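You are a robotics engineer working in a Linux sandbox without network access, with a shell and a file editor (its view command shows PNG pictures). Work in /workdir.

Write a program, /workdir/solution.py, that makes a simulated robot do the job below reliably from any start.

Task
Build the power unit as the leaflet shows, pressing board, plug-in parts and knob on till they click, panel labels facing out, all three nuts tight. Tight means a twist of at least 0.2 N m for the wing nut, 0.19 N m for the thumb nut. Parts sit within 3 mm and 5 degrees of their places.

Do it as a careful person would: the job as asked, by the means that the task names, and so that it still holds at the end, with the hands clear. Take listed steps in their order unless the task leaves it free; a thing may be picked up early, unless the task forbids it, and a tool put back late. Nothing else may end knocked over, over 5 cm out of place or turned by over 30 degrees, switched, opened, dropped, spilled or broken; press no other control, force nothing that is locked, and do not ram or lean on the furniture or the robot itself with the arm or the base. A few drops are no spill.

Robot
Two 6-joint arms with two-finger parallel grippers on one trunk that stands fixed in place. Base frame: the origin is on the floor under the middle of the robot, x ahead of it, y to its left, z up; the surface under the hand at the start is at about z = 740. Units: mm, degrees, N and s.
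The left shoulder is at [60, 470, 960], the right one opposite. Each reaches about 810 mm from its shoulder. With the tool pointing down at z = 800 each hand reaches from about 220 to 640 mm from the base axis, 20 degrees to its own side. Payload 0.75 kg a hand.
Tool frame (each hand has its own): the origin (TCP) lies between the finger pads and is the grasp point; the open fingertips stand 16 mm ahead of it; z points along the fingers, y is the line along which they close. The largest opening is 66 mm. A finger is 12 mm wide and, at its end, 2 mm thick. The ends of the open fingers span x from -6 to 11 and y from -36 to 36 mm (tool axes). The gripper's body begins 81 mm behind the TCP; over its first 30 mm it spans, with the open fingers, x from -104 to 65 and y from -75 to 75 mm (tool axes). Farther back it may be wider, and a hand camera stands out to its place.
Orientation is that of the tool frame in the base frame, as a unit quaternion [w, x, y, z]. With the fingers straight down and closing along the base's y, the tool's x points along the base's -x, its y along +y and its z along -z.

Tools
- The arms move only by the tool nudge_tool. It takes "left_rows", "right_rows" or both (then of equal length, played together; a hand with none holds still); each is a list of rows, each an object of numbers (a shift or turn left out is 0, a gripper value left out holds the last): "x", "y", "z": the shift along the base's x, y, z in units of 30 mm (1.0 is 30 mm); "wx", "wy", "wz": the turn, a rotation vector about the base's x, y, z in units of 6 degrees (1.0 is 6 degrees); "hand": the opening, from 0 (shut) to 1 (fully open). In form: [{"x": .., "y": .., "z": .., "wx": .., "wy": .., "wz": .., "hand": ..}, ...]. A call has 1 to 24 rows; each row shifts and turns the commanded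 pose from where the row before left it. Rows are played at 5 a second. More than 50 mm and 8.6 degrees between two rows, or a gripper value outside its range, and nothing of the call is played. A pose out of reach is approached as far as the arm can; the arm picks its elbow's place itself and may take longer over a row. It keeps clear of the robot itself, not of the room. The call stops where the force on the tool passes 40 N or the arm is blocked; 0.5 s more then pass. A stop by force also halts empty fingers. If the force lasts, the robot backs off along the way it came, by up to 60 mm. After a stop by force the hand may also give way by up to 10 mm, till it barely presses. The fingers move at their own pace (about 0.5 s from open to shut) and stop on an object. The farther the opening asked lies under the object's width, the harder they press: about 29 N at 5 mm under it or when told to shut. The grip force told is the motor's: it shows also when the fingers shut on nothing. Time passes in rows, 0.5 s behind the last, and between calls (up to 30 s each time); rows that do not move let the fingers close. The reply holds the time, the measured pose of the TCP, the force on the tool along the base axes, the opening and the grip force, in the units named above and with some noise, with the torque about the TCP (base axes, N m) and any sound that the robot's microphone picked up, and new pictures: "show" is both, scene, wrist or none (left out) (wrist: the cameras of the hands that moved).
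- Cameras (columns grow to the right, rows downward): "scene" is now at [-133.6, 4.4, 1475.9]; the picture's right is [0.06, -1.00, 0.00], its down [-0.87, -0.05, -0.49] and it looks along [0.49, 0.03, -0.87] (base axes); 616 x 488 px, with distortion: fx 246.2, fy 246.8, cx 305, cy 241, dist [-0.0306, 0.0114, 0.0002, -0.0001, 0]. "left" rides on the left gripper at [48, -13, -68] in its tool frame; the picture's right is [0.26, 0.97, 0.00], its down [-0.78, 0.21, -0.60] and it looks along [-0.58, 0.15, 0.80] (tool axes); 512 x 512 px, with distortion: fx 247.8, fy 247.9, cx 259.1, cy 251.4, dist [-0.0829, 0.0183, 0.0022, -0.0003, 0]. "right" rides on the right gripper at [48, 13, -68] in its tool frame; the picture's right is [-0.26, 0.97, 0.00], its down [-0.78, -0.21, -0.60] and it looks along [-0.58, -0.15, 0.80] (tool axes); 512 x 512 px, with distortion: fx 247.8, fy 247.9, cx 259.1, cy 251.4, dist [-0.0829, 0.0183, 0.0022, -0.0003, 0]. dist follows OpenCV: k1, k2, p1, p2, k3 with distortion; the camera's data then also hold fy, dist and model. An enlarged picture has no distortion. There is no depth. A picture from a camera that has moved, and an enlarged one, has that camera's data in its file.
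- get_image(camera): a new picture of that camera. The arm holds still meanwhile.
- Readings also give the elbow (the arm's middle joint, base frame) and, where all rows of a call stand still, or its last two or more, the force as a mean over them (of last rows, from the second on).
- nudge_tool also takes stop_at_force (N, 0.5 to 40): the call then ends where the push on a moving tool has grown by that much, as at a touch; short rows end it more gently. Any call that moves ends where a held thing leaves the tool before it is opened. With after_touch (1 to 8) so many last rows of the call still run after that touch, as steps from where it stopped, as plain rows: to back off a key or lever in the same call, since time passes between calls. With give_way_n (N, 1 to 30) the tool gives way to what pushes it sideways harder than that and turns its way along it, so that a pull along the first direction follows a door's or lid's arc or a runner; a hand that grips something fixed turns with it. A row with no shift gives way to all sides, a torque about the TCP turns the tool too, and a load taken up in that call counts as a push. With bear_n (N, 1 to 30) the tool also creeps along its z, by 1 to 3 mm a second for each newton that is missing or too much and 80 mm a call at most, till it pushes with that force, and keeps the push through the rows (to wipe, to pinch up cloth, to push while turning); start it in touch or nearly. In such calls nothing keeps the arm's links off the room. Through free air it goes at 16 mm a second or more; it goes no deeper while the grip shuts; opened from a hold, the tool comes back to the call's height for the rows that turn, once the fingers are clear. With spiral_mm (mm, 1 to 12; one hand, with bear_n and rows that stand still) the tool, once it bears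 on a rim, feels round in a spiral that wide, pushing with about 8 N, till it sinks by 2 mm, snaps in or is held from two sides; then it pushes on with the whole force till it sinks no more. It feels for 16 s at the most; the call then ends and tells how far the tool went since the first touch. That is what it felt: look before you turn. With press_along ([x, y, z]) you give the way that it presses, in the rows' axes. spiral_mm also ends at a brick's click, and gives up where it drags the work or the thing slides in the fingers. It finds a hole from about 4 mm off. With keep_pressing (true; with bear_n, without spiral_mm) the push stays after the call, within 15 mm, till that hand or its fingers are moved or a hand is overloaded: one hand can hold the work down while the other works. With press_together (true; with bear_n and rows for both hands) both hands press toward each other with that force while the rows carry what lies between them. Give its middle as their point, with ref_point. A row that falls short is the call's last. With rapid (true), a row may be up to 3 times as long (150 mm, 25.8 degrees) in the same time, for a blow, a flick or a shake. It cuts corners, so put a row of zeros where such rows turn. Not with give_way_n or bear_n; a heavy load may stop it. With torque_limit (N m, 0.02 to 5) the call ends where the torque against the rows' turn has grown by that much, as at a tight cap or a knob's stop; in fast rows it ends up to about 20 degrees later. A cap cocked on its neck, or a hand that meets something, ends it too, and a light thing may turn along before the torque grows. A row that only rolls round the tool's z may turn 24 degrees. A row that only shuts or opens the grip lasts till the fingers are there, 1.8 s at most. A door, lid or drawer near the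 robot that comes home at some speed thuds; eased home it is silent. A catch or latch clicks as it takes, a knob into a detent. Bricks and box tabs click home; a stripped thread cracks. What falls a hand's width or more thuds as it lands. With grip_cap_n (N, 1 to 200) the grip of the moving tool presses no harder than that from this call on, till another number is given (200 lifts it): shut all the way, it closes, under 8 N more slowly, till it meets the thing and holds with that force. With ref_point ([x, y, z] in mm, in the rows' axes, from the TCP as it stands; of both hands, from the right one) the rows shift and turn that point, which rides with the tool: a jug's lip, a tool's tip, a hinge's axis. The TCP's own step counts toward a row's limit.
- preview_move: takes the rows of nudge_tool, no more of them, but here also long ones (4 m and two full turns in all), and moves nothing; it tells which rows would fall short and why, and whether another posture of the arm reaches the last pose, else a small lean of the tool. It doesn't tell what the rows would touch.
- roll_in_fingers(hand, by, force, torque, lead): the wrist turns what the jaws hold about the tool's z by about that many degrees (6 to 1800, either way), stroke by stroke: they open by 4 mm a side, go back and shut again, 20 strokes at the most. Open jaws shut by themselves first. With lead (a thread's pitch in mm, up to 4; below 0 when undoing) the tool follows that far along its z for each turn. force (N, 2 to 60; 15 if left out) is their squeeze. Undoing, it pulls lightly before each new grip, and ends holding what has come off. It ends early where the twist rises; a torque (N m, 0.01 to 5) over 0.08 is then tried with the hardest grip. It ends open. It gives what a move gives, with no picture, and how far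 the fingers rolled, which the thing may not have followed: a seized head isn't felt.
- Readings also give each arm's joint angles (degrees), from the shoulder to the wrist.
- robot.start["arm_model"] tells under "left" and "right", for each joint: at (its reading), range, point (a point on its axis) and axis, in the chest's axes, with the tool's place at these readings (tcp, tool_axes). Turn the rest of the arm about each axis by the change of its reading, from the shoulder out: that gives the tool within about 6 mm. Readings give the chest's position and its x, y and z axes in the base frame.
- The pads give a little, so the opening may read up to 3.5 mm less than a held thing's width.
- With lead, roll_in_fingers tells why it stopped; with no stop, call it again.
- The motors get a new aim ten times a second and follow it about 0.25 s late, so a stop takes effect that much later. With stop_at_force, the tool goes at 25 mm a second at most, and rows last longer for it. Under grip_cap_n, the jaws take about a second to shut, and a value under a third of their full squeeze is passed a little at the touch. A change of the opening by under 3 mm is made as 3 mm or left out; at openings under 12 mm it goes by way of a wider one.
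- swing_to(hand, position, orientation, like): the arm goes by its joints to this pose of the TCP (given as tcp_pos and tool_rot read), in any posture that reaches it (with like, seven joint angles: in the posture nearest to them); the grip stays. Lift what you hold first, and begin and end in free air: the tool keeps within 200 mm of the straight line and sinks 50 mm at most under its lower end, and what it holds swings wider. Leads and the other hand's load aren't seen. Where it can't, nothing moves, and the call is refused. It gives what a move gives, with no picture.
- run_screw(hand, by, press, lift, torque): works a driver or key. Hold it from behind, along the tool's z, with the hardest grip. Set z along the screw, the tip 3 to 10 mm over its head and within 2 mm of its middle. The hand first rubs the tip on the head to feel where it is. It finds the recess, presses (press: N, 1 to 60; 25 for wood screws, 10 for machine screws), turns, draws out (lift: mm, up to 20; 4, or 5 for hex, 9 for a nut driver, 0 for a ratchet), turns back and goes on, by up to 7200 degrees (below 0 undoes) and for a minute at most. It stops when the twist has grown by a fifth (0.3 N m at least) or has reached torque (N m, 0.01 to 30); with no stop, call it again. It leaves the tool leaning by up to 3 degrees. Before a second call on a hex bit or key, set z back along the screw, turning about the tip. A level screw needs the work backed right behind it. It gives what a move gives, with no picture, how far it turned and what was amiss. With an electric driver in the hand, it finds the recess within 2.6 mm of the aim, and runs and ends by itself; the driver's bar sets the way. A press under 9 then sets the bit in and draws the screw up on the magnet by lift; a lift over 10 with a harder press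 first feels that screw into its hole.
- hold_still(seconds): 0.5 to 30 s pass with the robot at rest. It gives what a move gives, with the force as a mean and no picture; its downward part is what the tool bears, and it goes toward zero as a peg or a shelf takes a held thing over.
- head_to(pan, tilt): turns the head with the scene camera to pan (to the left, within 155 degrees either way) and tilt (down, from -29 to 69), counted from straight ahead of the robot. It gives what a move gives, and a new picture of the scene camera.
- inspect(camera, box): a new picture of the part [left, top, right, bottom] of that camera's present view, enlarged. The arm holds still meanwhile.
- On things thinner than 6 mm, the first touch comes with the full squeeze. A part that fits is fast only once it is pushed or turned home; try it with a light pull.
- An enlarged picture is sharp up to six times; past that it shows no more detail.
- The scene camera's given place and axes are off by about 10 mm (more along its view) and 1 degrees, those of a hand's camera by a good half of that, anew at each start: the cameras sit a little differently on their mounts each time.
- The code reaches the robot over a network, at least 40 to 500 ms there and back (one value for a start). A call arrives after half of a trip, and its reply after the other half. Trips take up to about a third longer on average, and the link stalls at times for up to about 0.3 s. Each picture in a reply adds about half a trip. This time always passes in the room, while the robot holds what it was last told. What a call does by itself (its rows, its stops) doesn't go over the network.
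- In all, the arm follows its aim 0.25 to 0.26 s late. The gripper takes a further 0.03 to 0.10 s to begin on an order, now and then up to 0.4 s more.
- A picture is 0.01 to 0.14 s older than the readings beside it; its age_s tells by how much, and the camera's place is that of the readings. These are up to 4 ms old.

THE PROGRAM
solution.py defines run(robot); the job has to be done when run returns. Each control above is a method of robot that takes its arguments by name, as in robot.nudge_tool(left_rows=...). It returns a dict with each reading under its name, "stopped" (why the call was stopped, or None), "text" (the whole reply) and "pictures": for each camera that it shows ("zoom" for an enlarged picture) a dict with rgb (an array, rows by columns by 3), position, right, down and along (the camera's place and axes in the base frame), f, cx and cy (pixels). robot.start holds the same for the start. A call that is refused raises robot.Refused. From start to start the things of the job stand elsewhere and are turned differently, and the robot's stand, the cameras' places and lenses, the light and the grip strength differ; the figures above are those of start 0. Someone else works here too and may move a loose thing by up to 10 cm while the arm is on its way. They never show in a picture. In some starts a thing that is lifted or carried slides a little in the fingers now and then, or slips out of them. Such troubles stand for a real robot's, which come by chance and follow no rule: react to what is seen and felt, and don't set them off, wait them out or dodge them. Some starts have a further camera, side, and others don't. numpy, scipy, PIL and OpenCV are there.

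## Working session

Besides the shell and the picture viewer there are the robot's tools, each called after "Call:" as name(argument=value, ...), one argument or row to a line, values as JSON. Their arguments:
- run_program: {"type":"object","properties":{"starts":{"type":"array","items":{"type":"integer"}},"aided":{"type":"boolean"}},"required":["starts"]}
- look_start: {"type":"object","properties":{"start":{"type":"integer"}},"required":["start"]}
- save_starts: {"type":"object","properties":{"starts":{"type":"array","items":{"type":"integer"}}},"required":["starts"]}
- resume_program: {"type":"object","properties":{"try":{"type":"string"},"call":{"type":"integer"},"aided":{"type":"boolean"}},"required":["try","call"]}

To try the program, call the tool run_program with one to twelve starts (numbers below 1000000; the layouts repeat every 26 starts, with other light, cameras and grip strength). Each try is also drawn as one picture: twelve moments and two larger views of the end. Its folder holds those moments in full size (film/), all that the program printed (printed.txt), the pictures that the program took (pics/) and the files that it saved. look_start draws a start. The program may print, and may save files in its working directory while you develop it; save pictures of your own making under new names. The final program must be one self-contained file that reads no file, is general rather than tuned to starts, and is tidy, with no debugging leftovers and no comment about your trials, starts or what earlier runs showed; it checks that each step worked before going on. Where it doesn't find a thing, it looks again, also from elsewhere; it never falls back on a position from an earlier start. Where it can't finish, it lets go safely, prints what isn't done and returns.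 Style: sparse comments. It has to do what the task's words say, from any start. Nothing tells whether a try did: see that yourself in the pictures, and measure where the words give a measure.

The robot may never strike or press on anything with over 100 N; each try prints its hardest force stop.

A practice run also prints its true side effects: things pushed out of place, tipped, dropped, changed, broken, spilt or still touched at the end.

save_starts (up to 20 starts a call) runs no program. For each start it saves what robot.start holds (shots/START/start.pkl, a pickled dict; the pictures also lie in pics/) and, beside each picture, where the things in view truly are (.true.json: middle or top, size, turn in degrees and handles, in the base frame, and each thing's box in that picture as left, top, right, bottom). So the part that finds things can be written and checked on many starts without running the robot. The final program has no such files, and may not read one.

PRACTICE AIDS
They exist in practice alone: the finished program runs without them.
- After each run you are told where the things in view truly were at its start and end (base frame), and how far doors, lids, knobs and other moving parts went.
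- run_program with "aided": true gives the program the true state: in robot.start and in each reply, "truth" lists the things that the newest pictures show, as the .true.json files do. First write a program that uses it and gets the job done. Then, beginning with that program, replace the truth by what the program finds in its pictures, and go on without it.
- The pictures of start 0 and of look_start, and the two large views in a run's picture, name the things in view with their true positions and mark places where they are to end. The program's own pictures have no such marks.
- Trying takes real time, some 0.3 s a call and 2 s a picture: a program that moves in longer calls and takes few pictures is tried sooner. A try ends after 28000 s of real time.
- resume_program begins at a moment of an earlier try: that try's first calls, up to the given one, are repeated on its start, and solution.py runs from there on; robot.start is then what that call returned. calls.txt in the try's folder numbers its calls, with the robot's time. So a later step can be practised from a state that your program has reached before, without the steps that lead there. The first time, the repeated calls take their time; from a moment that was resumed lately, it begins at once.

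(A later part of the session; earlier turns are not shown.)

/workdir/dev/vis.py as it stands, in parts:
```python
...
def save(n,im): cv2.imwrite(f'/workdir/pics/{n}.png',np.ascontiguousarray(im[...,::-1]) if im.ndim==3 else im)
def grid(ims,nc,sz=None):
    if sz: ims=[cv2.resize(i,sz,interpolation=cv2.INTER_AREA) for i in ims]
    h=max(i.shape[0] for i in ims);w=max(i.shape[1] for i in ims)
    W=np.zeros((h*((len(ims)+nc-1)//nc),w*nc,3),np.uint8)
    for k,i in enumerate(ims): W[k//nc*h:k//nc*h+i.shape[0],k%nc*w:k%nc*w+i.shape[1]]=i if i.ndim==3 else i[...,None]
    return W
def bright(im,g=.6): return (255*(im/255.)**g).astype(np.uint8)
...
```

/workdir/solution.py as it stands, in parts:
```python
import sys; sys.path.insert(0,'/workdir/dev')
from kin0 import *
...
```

View /workdir/pics/a.png

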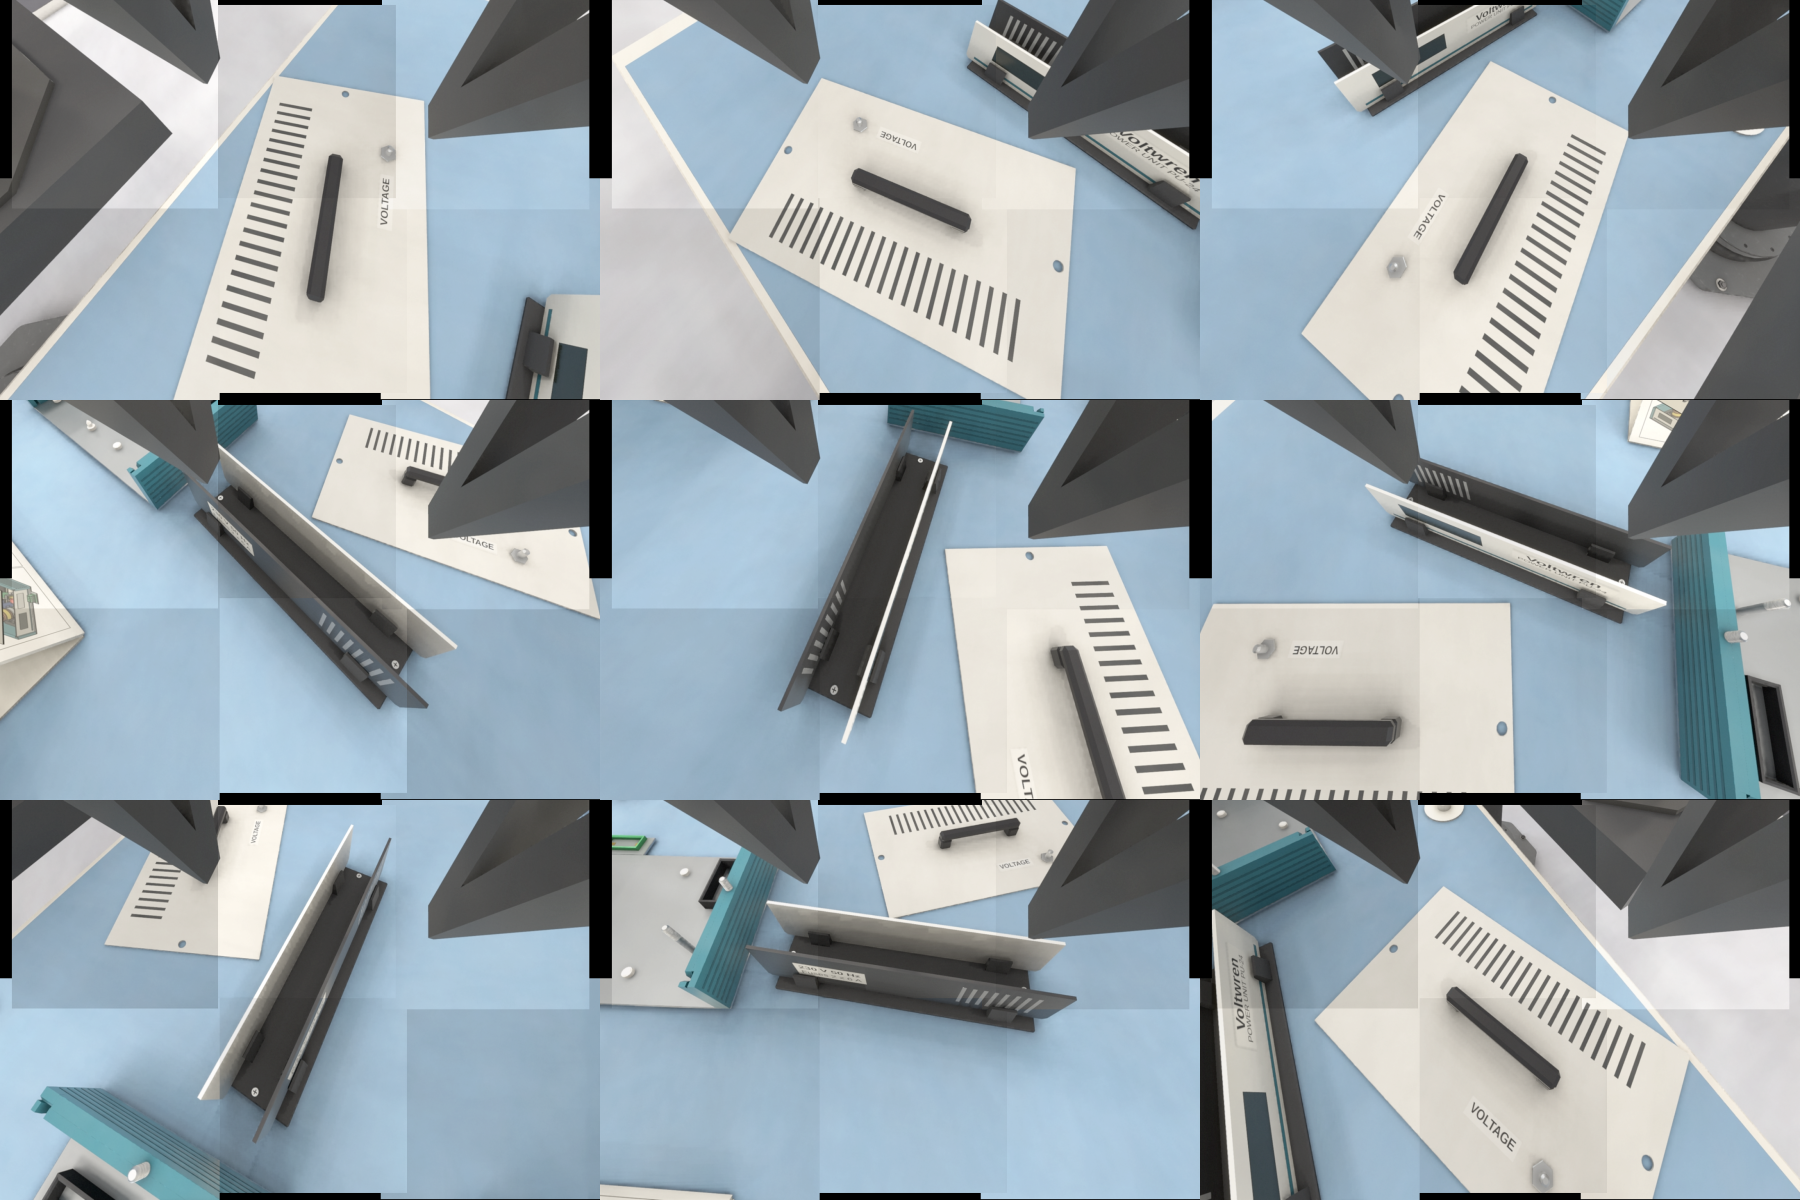

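View /workdir/pics/b.png

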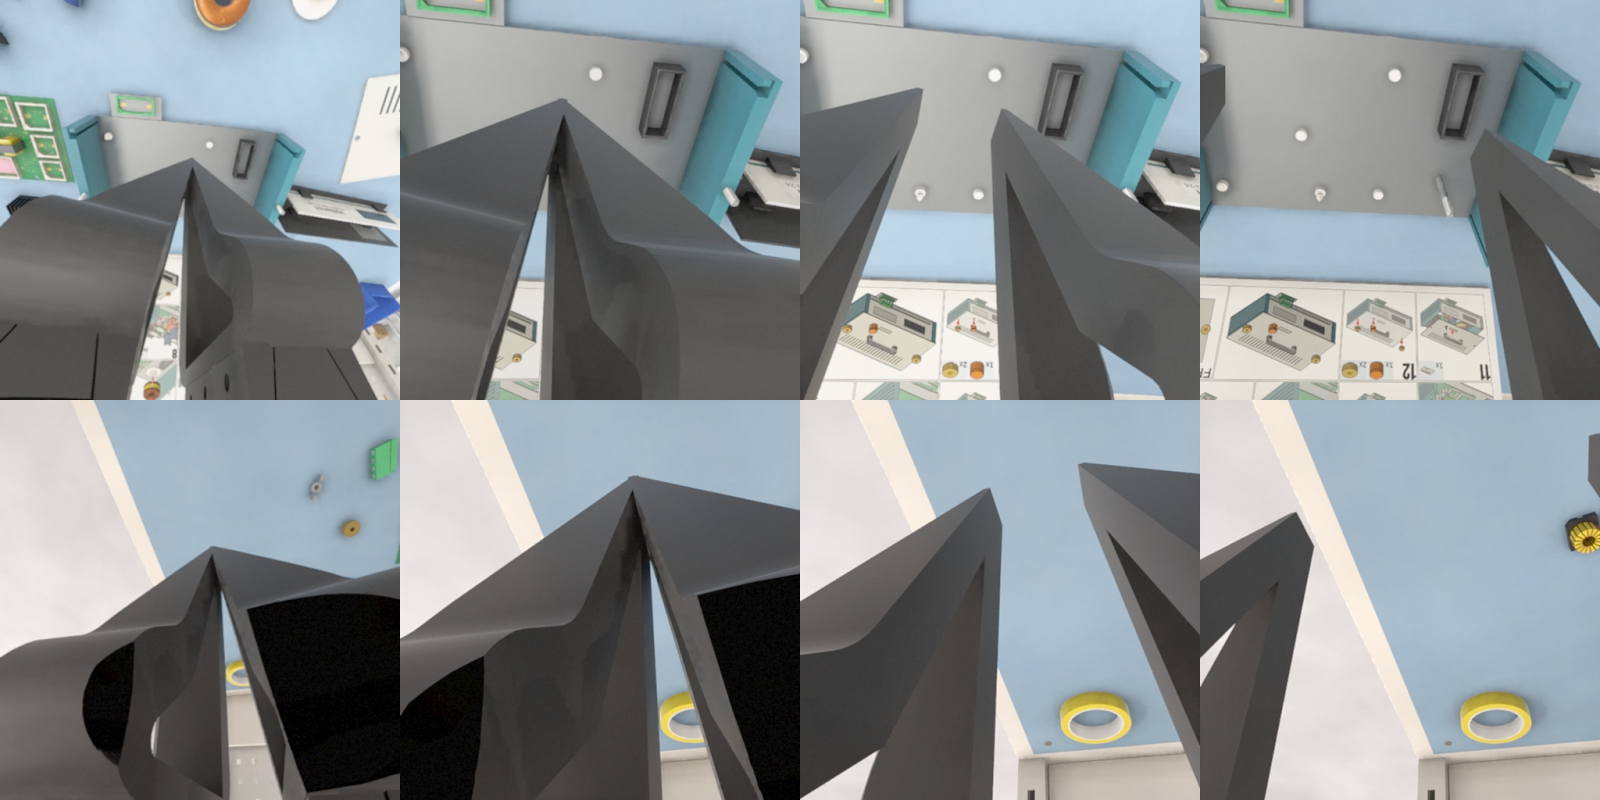

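View /workdir/pics/c.png

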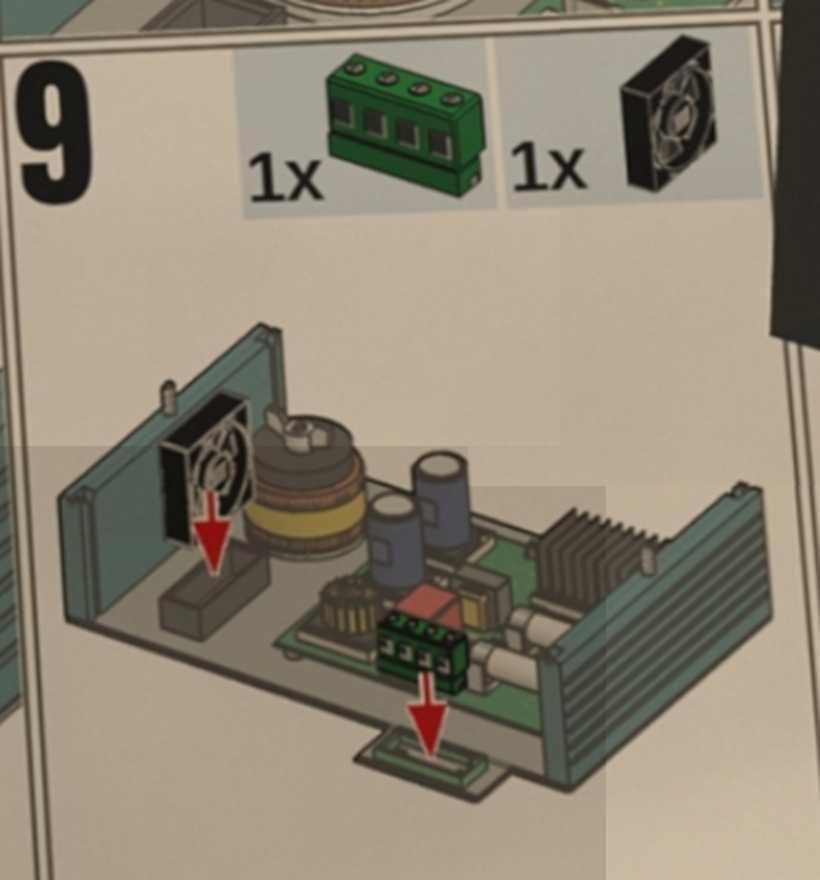

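```bash
cd /workdir
mkdir -p src && cat > src/a_geom.py <<'E'
"""Builds the power unit of the leaflet, guided by the hand cameras. Units: mm, N, radians."""
import os

os.environ.setdefault("OPENBLAS_NUM_THREADS", "1")

import cv2
import numpy as np
from scipy.spatial.transform import Rotation

cv2.setNumThreads(1)

DEG = np.pi / 180
BENCH = 740.0
UP = np.array([0.0, 0.0, 1.0])
norm = np.linalg.norm


# ---------------------------------------------------------------- poses (4 x 4 matrices)

def shift(x, y=None, z=None):
    T = np.eye(4)
    T[:3, 3] = x if y is None else (x, y, z)
    return T


def turn(vector):
    T = np.eye(4)
    T[:3, :3] = cv2.Rodrigues(np.array(vector, float))[0]
    return T


def rx(a):
    return turn((a, 0, 0))


def ry(a):
    return turn((0, a, 0))


def rz(a):
    return turn((0, 0, a))


def inv(T):
    out = np.eye(4)
    out[:3, :3] = T[:3, :3].T
    out[:3, 3] = -T[:3, 3] @ T[:3, :3]
    return out


def apply(T, points):
    return np.asarray(points, float) @ T[:3, :3].T + T[:3, 3]


def rotvec(T):
    return cv2.Rodrigues(np.ascontiguousarray(T[:3, :3]))[0].ravel()


def moved(T, d):
    """T shifted by d[:3] and turned about its own origin by d[3:], both in the outer axes."""
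    out = turn(d[3:]) @ T
    out[:3, 3] = T[:3, 3] + d[:3]
    return out


def offset(A, B):
    """The d for which moved(A, d) is B."""
    return np.r_[B[:3, 3] - A[:3, 3], rotvec(B[:3, :3] @ A[:3, :3].T)]


def about(point, T):
    return shift(point) @ T @ shift(-np.asarray(point, float))


def heading(v):
    return np.arctan2(v[1], v[0])


def wrap(a):
    return (a + np.pi) % (2 * np.pi) - np.pi


def unit(v):
    return v / (norm(v, axis=-1, keepdims=True) + 1e-12)


def skew(v):
    return np.array([[0, -v[2], v[1]], [v[2], 0, -v[0]], [-v[1], v[0], 0]])
E
cat > src/b_shape.py <<'E'


# ---------------------------------------------------------------- shapes made of convex solids

PALETTE = dict(
    bench=(110, 140, 170), black=(35, 35, 37), white=(205, 203, 195), metal=(170, 170, 170),
    grey=(112, 113, 112), teal=(35, 95, 110), pcb=(40, 100, 50), cream=(200, 190, 165),
    pink=(210, 125, 145), yellow=(215, 180, 35), copper=(150, 75, 25), navy=(35, 52, 135),
    red=(220, 45, 35), green=(50, 160, 80), orange=(235, 120, 30), brass=(165, 135, 50),
    ink=(65, 65, 65), finger=(40, 40, 40), gold=(190, 150, 60))
COLOUR = {name: i for i, name in enumerate(PALETTE)}
GAMMA = ((np.arange(256) + 4) / 259.0).astype(np.float32) ** 0.6
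OPPONENT = np.array([[0.4, 0.4, 0.2], [1.3, -1.3, 0], [0.65, 0.65, -1.3]], np.float32)
LOOKS = GAMMA[np.array(list(PALETTE.values()))] @ OPPONENT.T


class Solid:
    """A convex solid between two polygons. Only its edges named in `use` are looked for:
    b(ottom), t(op), s(ide)."""

    def __init__(self, bottom, top, colour, use="bts"):
        self.bottom, self.top = np.array(bottom, float), np.array(top, float)
        self.colour, self.use = colour, use

    def at(self, T):
        return Solid(apply(T, self.bottom), apply(T, self.top), self.colour, self.use)


def prism(outline, z0, z1, colour, use="bts", top=None):
    low, high = np.array(outline, float), np.array(outline if top is None else top, float)
    return Solid(np.c_[low, np.full(len(low), z0)], np.c_[high, np.full(len(low), z1)], colour, use)


def rect(w, d, x=0.0, y=0.0):
    return np.array([(-w, -d), (w, -d), (w, d), (-w, d)]) / 2 + (x, y)


def circle(r, x=0.0, y=0.0):
    n = 32 if r > 16 else 24 if r > 6 else 14
    a = np.arange(n) * 2 * np.pi / n
    return np.c_[np.cos(a), np.sin(a)] * r * (1 + 3.3 / n ** 2) + (x, y)


def keyed(w, d, cut):
    a, b = w / 2, d / 2
    return [(-a, -b), (a, -b), (a, b - cut), (a - cut, b), (-a, b)]


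def block(x0, x1, y0, y1, z0, z1, colour, use="bts"):
    return prism([(x0, y0), (x1, y0), (x1, y1), (x0, y1)], z0, z1, colour, use)


class Shape:
    def __init__(self, solids):
        self.solids = solids
        planes, first, colours, edges, balls = [], [], [], [], []
        for s in solids:
            lo, hi, n, k = s.bottom, s.top, len(s.bottom), len(colours)
            lo2, hi2 = np.roll(lo, -1, 0), np.roll(hi, -1, 0)
            normals = unit(np.vstack([np.cross(hi2 - lo, hi - lo2),
                                      np.cross(lo, lo2).sum(0), np.cross(hi, hi2).sum(0)]))
            through = np.vstack([(lo + lo2 + hi + hi2) / 4, lo.mean(0), hi.mean(0)])
            middle = through[-2:].mean(0)
            normals *= np.sign(((through - middle) * normals).sum(1))[:, None]
            planes.append(np.c_[normals, -(normals * through).sum(1)])
            first.append(k)
            colours += [COLOUR[s.colour]] * (n + 2)
            balls.append(np.r_[middle, norm(np.vstack([lo, hi]) - middle, axis=1).max()])
            for i in range(n):
                if "b" in s.use:
                    edges.append((*lo[i], *lo2[i], k + i, k + n, 0))
                if "t" in s.use:
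                    edges.append((*hi[i], *hi2[i], k + i, k + n + 1, 0))
                if "s" in s.use:
                    edges.append((*lo[i], *hi[i], k + i, k + (i - 1) % n, n > 10))
        self.planes = np.vstack(planes)
        self.first = np.r_[first, len(colours)]
        self.colours, self.balls = np.array(colours), np.array(balls)
        edges = np.array(edges).reshape(-1, 9)
        self.a, self.b = edges[:, :3], edges[:, 3:6]
        self.faces, self.smooth = edges[:, 6:8].astype(int), edges[:, 8] > 0
        self.corners = np.vstack([np.vstack([s.bottom, s.top]) for s in solids])
        self.low, self.high = self.corners.min(0), self.corners.max(0)
        self.middle = (self.low + self.high) / 2
        self.radius = norm(self.corners - self.middle, axis=1).max()

    def cast(self, origin, rays):
        """Distance along each unit ray to the shape, and the face that it meets."""
        depth, face = np.full(len(rays), np.inf), np.zeros(len(rays), int)
        to = self.balls[:, :3] - origin
        near = (to * to).sum(1)[:, None] - (to @ rays.T) ** 2 < self.balls[:, 3:] ** 2
        height = self.planes[:, :3] @ origin + self.planes[:, 3]
        for s in np.flatnonzero(near.any(1)):
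            i, own = np.flatnonzero(near[s]), slice(self.first[s], self.first[s + 1])
            slope = rays[i] @ self.planes[own, :3].T + 1e-12
            t = -height[own] / slope
            entering = np.where(slope < 0, t, -np.inf)
            enter = entering.max(1)
            hit = (enter < np.where(slope > 0, t, np.inf).min(1)) & (enter > 0) & (enter < depth[i])
            depth[i[hit]], face[i[hit]] = enter[hit], entering[hit].argmax(1) + own.start
        return depth, face

    def distance(self, points):
        """A lower bound of each point's distance from the shape; negative inside."""
        height = points @ self.planes[:, :3].T + self.planes[:, 3]
        return np.maximum.reduceat(height, self.first[:-1], axis=1).min(1)


def cast(bodies, origin, rays):
    """Depth, colour, normal and body index where the rays meet the (shape, pose) bodies."""
    depth, colour = np.full(len(rays), np.inf), np.zeros(len(rays), int)
    normal, who = np.tile(UP, (len(rays), 1)), np.full(len(rays), -1)
    for k, (shape, T) in enumerate(bodies):
        to = apply(T, shape.middle) - origin
        i = np.flatnonzero(to @ to - (rays @ to) ** 2 < shape.radius ** 2)
        if len(i):
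            d, face = shape.cast(apply(inv(T), origin), rays[i] @ T[:3, :3])
            hit = d < depth[i]
            i, face = i[hit], face[hit]
            depth[i], colour[i], who[i] = d[hit], shape.colours[face], k
            normal[i] = shape.planes[face, :3] @ T[:3, :3].T
    return depth, colour, normal, who
E
cat > src/d_vision.py <<'E'


# ---------------------------------------------------------------- fitting shapes to pictures

class View:
    """An undistorted picture with the pose of its camera."""

    def __init__(self, picture, pose=None):
        self.rgb, self.f = np.ascontiguousarray(picture["rgb"], np.uint8), float(picture["f"])
        self.c = np.array([picture["cx"], picture["cy"]], float)
        if picture.get("dist") is not None:
            K = np.array([[self.f, 0, self.c[0]], [0, self.f, self.c[1]], [0, 0, 1]])
            self.rgb = cv2.undistort(self.rgb, K, np.array(picture["dist"], float))
        self.read = shift(picture["position"])
        axes = np.array([picture["right"], picture["down"], picture["along"]]).T
        self.read[:3, :3] = Rotation.from_matrix(axes).as_matrix()
        self.pose = self.read if pose is None else pose
        self.size = np.array(self.rgb.shape[1::-1])
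        self.blurred = {}

    def features(self, sigma):
        if sigma not in self.blurred:
            self.blurred[sigma] = cv2.GaussianBlur(cv2.transform(GAMMA[self.rgb], OPPONENT), (0, 0), sigma)
        return self.blurred[sigma]

    def project(self, points):
        p = apply(inv(self.pose), points)
        return p[..., :2] / np.maximum(p[..., 2:], 1.0) * self.f + self.c

    def rays(self, pixels):
        xy = (np.asarray(pixels, float) - self.c) / self.f
        return unit(np.concatenate([xy, np.ones_like(xy[..., :1])], -1)) @ self.pose[:3, :3].T

    def on_plane(self, pixels, z):
        rays, eye = self.rays(pixels), self.pose[:3, 3]
        return eye + rays * (z - eye[2]) / np.minimum(rays[..., 2:], -1e-3)

    def inside(self, pixels, margin=4):
        return ((pixels > margin) & (pixels < self.size - 1 - margin)).all(-1)

    def scale(self, point):
        """Pixels per mm at that point."""
        return self.f / max(apply(inv(self.pose), point)[2], 20.0)

    def sample(self, pixels, sigma):
        p = pixels.astype(np.float32)
        return cv2.remap(self.features(sigma), p[..., 0], p[..., 1], cv2.INTER_LINEAR,
                         borderMode=cv2.BORDER_REPLICATE)


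class Outline:
    """Points on the edges of a posed shape that a view should show, with the step in colour at each."""

    def __init__(self, view, shape, T, others=(), count=900):
        self.view, self.points = view, np.zeros((0, 3))
        eye = view.pose[:3, 3]
        front = (shape.planes[:, :3] @ apply(inv(T), eye) + shape.planes[:, 3] > 0)[shape.faces].sum(1)
        edge = np.flatnonzero((front == 1) | (front == 2) & ~shape.smooth)
        a, b = shape.a[edge], shape.b[edge]
        ends = np.r_[0, np.cumsum(norm(b - a, axis=1))]
        along = np.interp((np.arange(6000) + 0.5) * ends[-1] / 6000, ends, np.arange(len(ends)))
        e = along.astype(int)
        points, tangents = a[e] + (b - a)[e] * (along - e)[:, None], unit(b - a)[e]
        pixels = view.project(apply(T, points))
        run = view.project(apply(T, points + 0.1 * tangents)) - pixels
        length = np.cumsum(norm(run, axis=1) * ends[-1] / 600 * view.inside(pixels))
        i = np.flatnonzero(np.diff(length // max(length[-1] / count, 2.5), prepend=0) > 0)
        n, pixels, run = len(i), pixels[i], unit(run[i])
        across = np.c_[-run[:, 1], run[:, 0]]
        rays = view.rays(np.vstack([pixels - 1.2 * across, pixels + 1.2 * across, pixels]))
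        depth, colour, normal, who = cast([(shape, T), *others], eye, rays)
        reach = norm(apply(T, points[i]) - eye, axis=1)
        depth, colour, who = depth.reshape(3, n), colour.reshape(3, n), who.reshape(3, n)
        covered = (depth[2] < reach - 0.7) | ((who[:2] > 0) & (depth[:2] < reach - 3)).any(0)
        crease = ((normal[:n] * normal[n:2 * n]).sum(1) < 0.8) | (who[0] != who[1])
        step = LOOKS[colour[1]] - LOOKS[colour[0]]
        keep = ~covered & (crease | (colour[0] != colour[1]))
        signed = (norm(step, axis=1) > 0.13) & ((colour[:2] != COLOUR["metal"]).all(0) | (norm(step, axis=1) > 0.3))
        self.points, self.tangents = points[i][keep], tangents[i][keep]
        self.step, self.signed = unit(step[keep]).astype(np.float32), signed[keep]
        self.weight = np.where(self.signed, 1.0, np.where(colour[0] != colour[1], 0.7, 0.3)[keep])
        self.edge, self.along = edge[e[i]][keep], (along - e)[i][keep]

    def __len__(self):
        return len(self.points)

    def place(self, T):
        """Pixels, normals in the picture and the pixels' motion along them per motion of the pose."""
        view, world = self.view, apply(T, self.points)
        pixels = view.project(world)
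        run = unit(view.project(world + 0.1 * self.tangents @ T[:3, :3].T) - pixels)
        across = np.c_[-run[:, 1], run[:, 0]]
        z = np.maximum((world - view.pose[:3, 3]) @ view.pose[:3, 2], 1.0)[:, None]
        pull = np.c_[across * view.f, -(across * (pixels - view.c)).sum(1)] / z @ view.pose[:3, :3].T
        return pixels, across, np.c_[pull, np.cross(world - T[:3, 3], pull)]

    def response(self, pixels, across, reach, pitch):
        """How much like the expected edge the picture is, 0 to 1, at steps along each normal."""
        steps = np.arange(-reach - 1, reach + 2) * pitch
        line = self.view.sample(pixels[:, None] + steps[None, :, None] * across[:, None], max(0.9, 0.6 * pitch))
        change = line[:, 2:] - line[:, :-2]
        size = np.sqrt(np.einsum("ijk,ijk->ij", change, change))
        toward = np.maximum(np.einsum("ijk,ik->ij", change, self.step), 0)
        size = np.where(self.signed[:, None], toward * toward / (size + 1e-6), size)
        return size / (size + np.where(self.signed, 0.06, 0.04)[:, None].astype(np.float32))

    def match(self, T, reach, pitch, spread):
        """Offset of the likeliest edge at each point, its strength, and the motion matrix."""
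        pixels, across, J = self.place(T)
        r = self.response(pixels, across, reach + 1, pitch)
        left, mid, right = r[:, :-2], r[:, 1:-1], r[:, 2:]
        steps = np.arange(-reach, reach + 1) * pitch
        rank = np.where((mid >= left) & (mid > right), mid ** 2 * np.exp(-0.5 * (steps / spread) ** 2), 0)
        i, k = np.arange(len(r)), rank.argmax(1)
        left, mid, right = left[i, k], mid[i, k], right[i, k]
        fine = np.clip(0.5 * (left - right) / (left - 2 * mid + right - 1e-9), -0.5, 0.5)
        strength = np.clip((mid - 0.15) / 0.35, 0, 1) * (rank[i, k] > 0) * self.view.inside(pixels, 2)
        return steps[k] + fine * pitch, strength, J

    def slide(self, T, reach):
        """The shift in the picture, within reach pixels, at which the outline matches best."""
        pitch = 1 if reach < 10 else 2 if reach < 36 else 3 if reach < 66 else 5
        n = int(reach / pitch) + 1
        f = self.view.features(max(0.9, 0.6 * pitch))[::pitch, ::pitch]
        g = np.concatenate([cv2.Sobel(f, -1, 1, 0), cv2.Sobel(f, -1, 0, 1)], 2) / 4
        g /= np.sqrt(np.einsum("ijk,ijk->ij", g, g))[..., None] + 0.08
        g = np.pad(g, ((n, n + 1), (n, n + 1), (0, 0)))
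        pixels, across, _ = self.place(T)
        across, total = across.astype(np.float32), np.zeros((2 * n + 1, 2 * n + 1), np.float32)
        chosen = np.flatnonzero(self.view.inside(pixels, 0))
        chosen = chosen[::len(chosen) // 250 + 1]
        for i, (u, v) in zip(chosen, np.rint(pixels[chosen] / pitch).astype(int)):
            patch = g[v:v + 2 * n + 1, u:u + 2 * n + 1]
            if self.signed[i]:
                total += np.maximum(patch @ np.outer(across[i], self.step[i]).ravel(), 0) ** 2
            else:
                total += self.weight[i] * (patch[..., 0] * across[i, 0] + patch[..., 3] * across[i, 1]) ** 2
        far = (np.arange(-n, n + 1) / n) ** 2
        total *= 1 - 0.08 * (far[:, None] + far[None])
        v, u = np.unravel_index(total.argmax(), total.shape)
        return (np.array([u, v]) - n) * pitch, total[v, u] / (self.weight[chosen].sum() + 1e-6)


class Fit:
    """A pose found in pictures, with the share of the outline that was seen and its information matrix."""

    def __init__(self, pose, score=0.0, info=None, count=0):
        self.pose, self.score, self.count = pose, score, count
        self.info = np.zeros((6, 6)) if info is None else info


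def spread(xy, z, tilt, yaw):
    """Information matrix of a pose known to these mm and degrees."""
    return np.diag(1 / np.array([xy, xy, z, tilt * DEG, tilt * DEG, yaw * DEG]) ** 2)


def fit(views, shape, T, prior, others=(), search=0.0, catch=3.0, count=700, start=None):
    """Pose of the shape near T. The outline is slid up to `search` mm, then drawn to edges within `catch` mm."""
    views = views if isinstance(views, list) else [views]
    expected, T = T, T if start is None else start

    def outlines():
        found = [Outline(v, shape, T, [*others, *getattr(v, "hand", ())], count) for v in views]
        return [o for o in found if len(o) >= 12]

    lines = outlines()
    if lines and search:
        view = lines[0].view
        middle = apply(T, lines[0].points.mean(0))
        slid = view.project(middle) + lines[0].slide(T, min(search * view.scale(middle), 150))[0]
        ray, eye = view.rays(slid), view.pose[:3, 3]
        pull = prior[:3, :3] @ ray
        T = shift(eye + ray * (pull @ (middle - eye)) / (pull @ ray) - middle) @ T
        lines = outlines()
    if not lines:
        return Fit(expected)
    wide = max(catch * lines[0].view.scale(apply(T, lines[0].points.mean(0))), 3.0)
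    drawn_at = T
    for width in [*np.geomspace(wide, 2.5, 3 + int(2 * np.log2(wide / 2.5))), 2.5, 2.5]:
        d = offset(drawn_at, T)
        if norm(d[:3]) + norm(d[3:]) * shape.radius > (4.0 if width > 2.5 else 1.0):
            lines, drawn_at = outlines(), T
            if not lines:
                return Fit(expected)
        pitch = 1 if width < 9 else 2 if width < 20 else 3
        matches = [o.match(T, int(width / pitch + 1), pitch, 0.7 * width) for o in lines]
        error, strength, J = (np.concatenate(x) for x in zip(*matches))
        weight = np.concatenate([o.weight for o in lines])
        trust = min(1.0, 120.0 * len(lines) / weight.sum()) / (0.25 * width) ** 2
        d, back = np.zeros(6), prior @ offset(T, expected)
        for soft in (0.8, 0.45, 0.3):
            w = trust * weight * strength / (1 + ((error - J @ d) / (soft * width)) ** 2) ** 2
            info = (J * w[:, None]).T @ J
            d = np.linalg.solve(info + prior, J.T @ (w * error) + back)
        T = moved(T, d)
    seen = strength / (1 + ((error - J @ d) / 1.5) ** 4)
    return Fit(T, float(weight @ seen / weight.sum()), info, len(weight))
E
cat > dev/env.py <<'E'
import glob,pickle,json,sys,time
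for _f in sorted(glob.glob('/workdir/src/*.py')): exec(compile(open(_f).read(),_f,'exec'))
sys.path.insert(0,'/workdir/dev')
from vis import stitch,save,grid,bright
np.set_printoptions(precision=2,suppress=True,linewidth=200)
def draw(view,bodies,others=(),im=None,k=1,g=.7,col=None):
    if im is None: im=cv2.resize(bright(view.rgb,g),None,fx=k,fy=k,interpolation=cv2.INTER_CUBIC)
    for i,(s,T) in enumerate(bodies):
        if len(s.a)==0: continue
        o=Outline(view,s,T,[b for j,b in enumerate(bodies) if j!=i]+list(others),2500)
        if not len(o): continue
        for p,sg in zip(o.place(T)[0],o.signed):
            cv2.circle(im,tuple(int(x) for x in ((p+.5)*k-.5)*16),10,col or ((255,0,0) if sg else (255,0,255)),-1,cv2.LINE_AA,4)
    return im
def lab(im,t):
    im=np.ascontiguousarray(im);cv2.putText(im,str(t),(3,16),0,.55,(0,0,0),4);cv2.putText(im,str(t),(3,16),0,.55,(255,255,0),1);return im
def ortho(views,poses,x0,x1,y0,y1,z,k=6,step=10,g=.8):
    Y,X=np.mgrid[y1:y0:-1/k,x0:x1:1/k];ims=[]
    for v,T in zip(views,poses):
        uv=v.project(apply(T,np.stack([X,Y,X*0+z],-1))).astype(np.float32)
        im=cv2.remap(v.rgb,uv[...,0],uv[...,1],cv2.INTER_CUBIC).astype(np.float32);im[~v.inside(uv)]=np.nan;ims.append(im)
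    im=bright(np.nan_to_num(np.nanmedian(ims,0) if len(ims)>1 else ims[0]),g)
    for x in np.arange(np.ceil(x0/step)*step,x1,step):
        cv2.putText(im,'%g'%x,(int((x-x0)*k)-8,12),0,.4,(255,255,0),1)
        for y in np.arange(np.ceil(y0/step)*step,y1,step):
            cv2.drawMarker(im,(int(round((x-x0)*k)),int(round((y1-y)*k))),(255,0,0),0,5);cv2.putText(im,'%g'%y,(0,int((y1-y)*k)+4),0,.4,(255,255,0),1)
    return im
def tune(make,P,free,views,poses,priors=None,others=None,it=(4,3,2.5,2.5),sig=1.5):
    """fit shape parameters and one pose per view"""
    P=dict(P);poses=list(poses);p0=list(poses);P0=dict(P)
    for width in it:
        sh=make(P);alt=[make({**P,k:P[k]+.01}) for k in free];n=len(free);N=n+6*len(views)
        H=np.zeros((N,N));g=np.zeros(N);sc=[]
        H[:n,:n]=np.eye(n)/sig**2;g[:n]=[(P0[k]-P[k])/sig**2 for k in free]
        for i,(v,T) in enumerate(zip(views,poses)):
            o=Outline(v,sh,T,others[i] if others else getattr(v,'hand',()),2500);s=slice(n+6*i,n+6*i+6)
            pr=spread(30,30,10,10) if priors is None else priors
            H[s,s]+=pr;g[s]+=pr@offset(T,p0[i])
            if len(o)<10: continue
            e,st,J=o.match(T,int(width+1),1,.7*width);A=np.zeros((len(e),N));A[:,s]=J
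            for j,a in enumerate(alt):
                dp=((a.a-sh.a)[o.edge]*(1-o.along[:,None])+(a.b-sh.b)[o.edge]*o.along[:,None])/.01
                A[:,j]=((dp@T[:3,:3].T)*J[:,:3]).sum(1)
            w=o.weight*st/(1+(e/(.5*width))**2)**2*.3
            H+=(A*w[:,None]).T@A;g+=A.T@(w*e);sc.append(o.weight@(st/(1+(e/1.5)**4))/o.weight.sum())
        d=np.linalg.solve(H,g)
        for j,k in enumerate(free): P[k]+=d[j]
        poses=[moved(T,d[n+6*i:n+6*i+6]) for i,T in enumerate(poses)]
    sd=np.sqrt(np.diag(np.linalg.inv(H)))
    print('scores',np.array(sc));print(', '.join(f'{k}={P[k]:.2f}'+('?' if sd[j]>.3 else '') for j,k in enumerate(free)))
    return P,poses
def truth(s):
    T={}
    for t in json.load(open(f'/workdir/shots/{s}/pics/000_scene.true.json'))['things']: T[t['name']+('2' if t['name'] in T else '')]=t
    return T
E
cat > dev/m1.py <<'E'
exec(open('/workdir/dev/env.py').read())
S=pickle.load(open('dev/S18.pkl','rb'))
V=[View(s) for s in S[7:]]
sh=Shape([prism(rect(150,124),0,1.6,'pcb')])
T0=shift(491,15,740)@rz(-84*DEG);P=[]
for v in V:
    t=time.time();f=fit(v,sh,T0,spread(15,15,4,4),search=30,catch=12);print(f.score,offset(T0,f.pose)/[1,1,1,DEG,DEG,DEG],time.time()-t);P.append(f.pose)
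pickle.dump(P,open('dev/Pboard.pkl','wb'))
save('a',ortho(V,P,-80,80,-66,66,7.6,k=7))
V=[View(s) for s in S[:7]]
sh=Shape([block(-132,132,-80,80,0,2,'grey'),block(-132,-120,-80,80,2,65,'teal'),block(120,132,-80,80,2,65,'teal')])
T0=shift(485,267,740)@rz(-83*DEG)@shift(0,16,0);P=[]
for v in V:
    t=time.time();f=fit(v,sh,T0,spread(15,15,4,4),search=30,catch=12);print(f.score,offset(T0,f.pose)/[1,1,1,DEG,DEG,DEG],time.time()-t);P.append(f.pose)
mk=lambda p:Shape([block(-132,132,-p['d'],p['d'],0,p['t'],'grey'),block(-132,-p['i'],-p['e'],p['e'],p['t'],p['h'],'teal'),block(p['i'],132,-p['e'],p['e'],p['t'],p['h'],'teal')])
p,P=tune(mk,dict(d=80,t=2,i=120,e=80,h=65),list('dtieh'),V,P,it=(12,10,8,6,4,3,3,2.5),sig=5)
pickle.dump(P,open('dev/Pch.pkl','wb'))
save('b',ortho(V,P,-140,140,-120,90,8,k=4.5))
E
python3 dev/m1.py 2>&1 | grep -v Warn
```

```text
0.8781847143132162 [ 5.85  0.92  1.07 -0.96 -1.28  1.74] 0.3306431770324707
0.8738237915950208 [-2.27  2.02  0.39 -0.83 -0.55  1.79] 0.3079562187194824
0.8723387317860776 [-7.43 -5.14 -0.18 -1.32  0.01  1.62] 0.296860933303833
0.9042589190042833 [ -4.17 -13.42   1.34  -2.03  -0.26   1.55] 0.30329012870788574
0.8027367925161459 [  3.36 -14.31   2.77  -2.27  -0.84   1.67] 0.3214290142059326
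0.9998310248839761 [  9.94 -10.     2.03  -1.94  -1.52   1.69] 0.30541372299194336
0.8931842798588122 [ 8.86 -1.69  1.93 -1.27 -1.49  1.75] 0.28084731101989746
0.3816153999110292 [ 9.82 -0.21  5.23  0.7  -3.04  0.62] 0.21536755561828613
0.6365989549206705 [ 12.6  -11.11  12.6   -1.37  -1.99   1.33] 0.20823931694030762
0.4084831511718115 [  8.2  -14.86   5.35  -2.17  -3.     1.8 ] 0.22044849395751953
0.49138784098113564 [ -3.04 -16.91   5.69  -0.76  -0.97   1.29] 0.23615241050720215
0.5146981769206034 [ -7.62 -10.66  10.28  -0.16  -1.67   1.08] 0.25064897537231445
0.4136439150150401 [-2.16 -1.35  8.77  0.85  0.31  1.7 ] 0.24045896530151367
0.6000658873016795 [ 2.9   2.51  4.77  0.21 -1.48  1.28] 0.21176815032958984
scores [0.74 0.81 0.79 0.71 0.77 0.77 0.75]
d=81.83, t=2.41?, i=120.03, e=81.96, h=64.14?
```

View /workdir/pics/a.png

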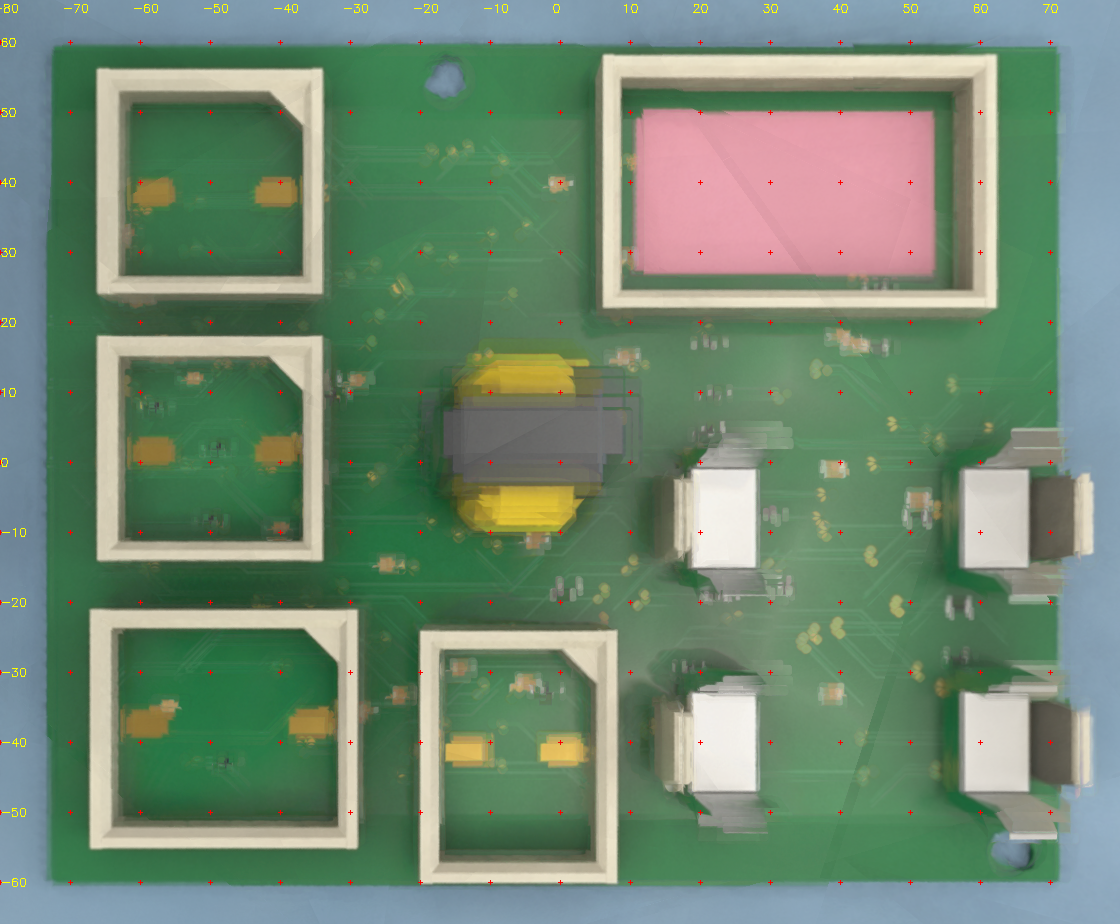

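View /workdir/pics/b.png

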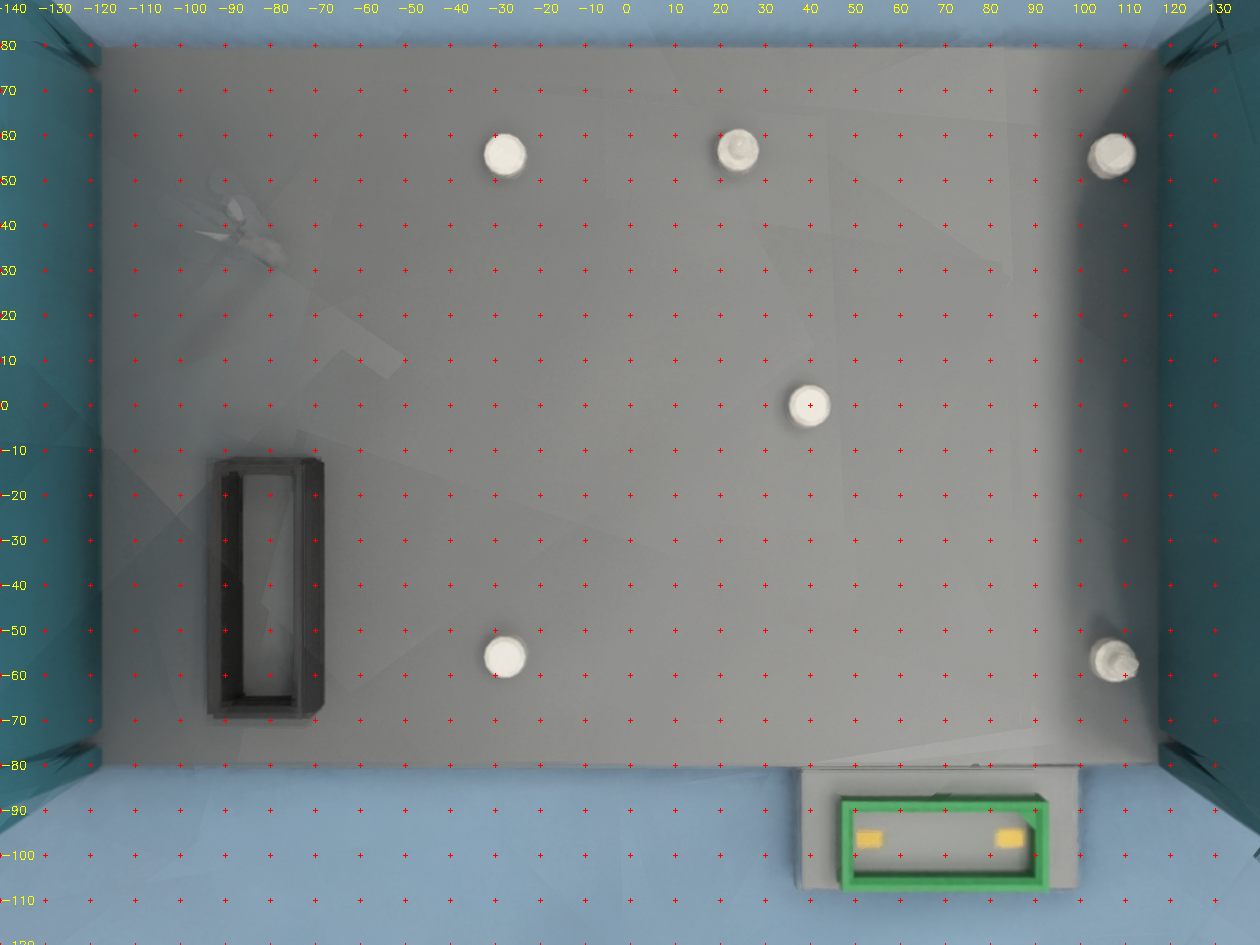

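```bash
cd /workdir && cat > dev/m2.py <<'E'
exec(open('/workdir/dev/env.py').read())
S=pickle.load(open('dev/S18.pkl','rb'))
def socket(x,y,w,d,z0,z1,col,gap=.5,wall=2.5,key=0,use='bts'):
    a,b=w/2+gap,d/2+gap;A,B=a+wall,b+wall
    out=[block(x-A,x+A,y+b,y+B,z0,z1,col,use),block(x-A,x+A,y-B,y-b,z0,z1,col,use),block(x-A,x-a,y-b,y+b,z0,z1,col,use),block(x+a,x+A,y-b,y+b,z0,z1,col,use)]
    if key: out.append(prism([(x+a,y+b),(x+a-key,y+b),(x+a,y+b-key)],z0,z1,col,use))
    return out
def board(p):
    s=[prism(rect(150,124),0,p['t'],'pcb')]
    for n,w,d,k in (('c1',26,26,1),('c2',26,26,1),('ch',32,28,1),('re',22,30,1),('hs',50,30,0)):
        s+=socket(p[n+'x'],p[n+'y'],w,d,p['t'],p['h'],'cream',p['gap'],p['wall'],k*p['key'])
    s.append(prism(rect(p['pw'],p['pd'],p['hsx'],p['hsy']),p['t'],p['t']+.1,'pink','t'))
    s.append(prism(rect(p['bw'],p['bd'],p['bx'],p['by']),p['t'],p['bh'],'black'))
    w,d,c=p['yw']/2,p['yd']/2,p['yc']
    s.append(prism(np.array([(-w+c,-d),(w-c,-d),(w,-d+c),(w,d-c),(w-c,d),(-w+c,d),(-w,d-c),(-w,-d+c)])+(p['bx'],p['by']),p['y0'],p['y1'],'yellow'))
    for y in (p['f1'],p['f2']):
        for sg in (-1,1):
            s.append(prism(rect(p['sw'],p['sd'],p['fx']+sg*p['fo'],y),p['t'],p['sh'],'white','t'))
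            s.append(prism(rect(p['ew'],p['ed'],p['fx']+sg*p['eo'],y),p['t'],p['eh'],'cream'))
            for s2 in (-1,1): s.append(prism(rect(p['sw'],1.5,p['fx']+sg*p['fo'],y+s2*p['co']),p['t'],p['chh'],'metal','t'))
    for n in 'ab': s.append(prism(circle(p['hr'],p[n+'hx'],p[n+'hy']),p['t'],p['t']+.02,'bench','t'))
    return Shape(s)
if __name__=='__main__':
  p=dict(t=1.6,c1x=-50,c1y=40,c2x=-50,c2y=2,chx=-48,chy=-38,rex=-6,rey=-42,hsx=34,hsy=40,h=7.6,gap=.5,wall=2.5,key=4.5,pw=44,pd=24,bw=22,bd=12,bx=-4,by=2,bh=23.6,yw=16,yd=22,yc=2,y0=4,y1=19,f1=-8,f2=-40,sw=9,sd=14,fx=43,fo=19.5,sh=7.6,ew=2,ed=10,eo=27,eh=17,co=8,chh=18,hr=3,ahx=-16,ahy=57,bhx=67,bhy=-57)
  V=[View(s) for s in S[7:]];P=pickle.load(open('dev/Pboard.pkl','rb'))
  p,P=tune(board,p,list(p),V,P,it=(8,6,5,4,3,3,2.5))
  pickle.dump(P,open('dev/Pboard.pkl','wb'))
  im=draw(V[4],[(board(p),P[4])],k=1.5)[::-1,::-1]
  save('a',im[420:1380,1050:2050])
  V=[View(s) for s in S[:7]];P=pickle.load(open('dev/Pch.pkl','rb'))
  ims=[]
  for pt in ((126,76,62),(-126,-76,62),(126,0,72),(-126,0,72),(107,-57,12),(24,57,12),(-86,40,50),(-80,-20,12)):
    c=[(v.scale(apply(T,pt)),i) for i,(v,T) in enumerate(zip(V,P)) if v.inside(v.project(apply(T,pt)),60)]
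    for _,i in sorted(c)[::-1][:2]:
        ims.append(cv2.resize(bright(cv2.getRectSubPix(V[i].rgb,(130,130),tuple(V[i].project(apply(P[i],pt))))),(260,260),interpolation=cv2.INTER_CUBIC))
  save('b',grid(ims,6))
E
python3 dev/m2.py 2>&1 | grep -v Warn
```

```text
scores [0.84 0.85 0.84 0.83 0.83 0.88 0.83]
t=2.68?, c1x=-50.08, c1y=40.17, c2x=-50.09, c2y=2.06, chx=-48.07, chy=-38.07, rex=-5.95, rey=-42.06, hsx=34.19, hsy=40.18, h=8.55?, gap=0.35, wall=2.74, key=5.02, pw=44.36, pd=24.33, bw=21.55, bd=12.03, bx=-4.76, by=2.08, bh=24.17?, yw=13.91, yd=22.25, yc=2.03, y0=4.63?, y1=19.54?, f1=-7.98, f2=-40.08, sw=9.27, sd=14.11, fx=43.26, fo=19.62, sh=7.56?, ew=2.50, ed=11.73, eo=27.27, eh=15.08?, co=8.30, chh=16.17?, hr=3.00, ahx=-15.96, ahy=56.94, bhx=67.85, bhy=-56.97
```

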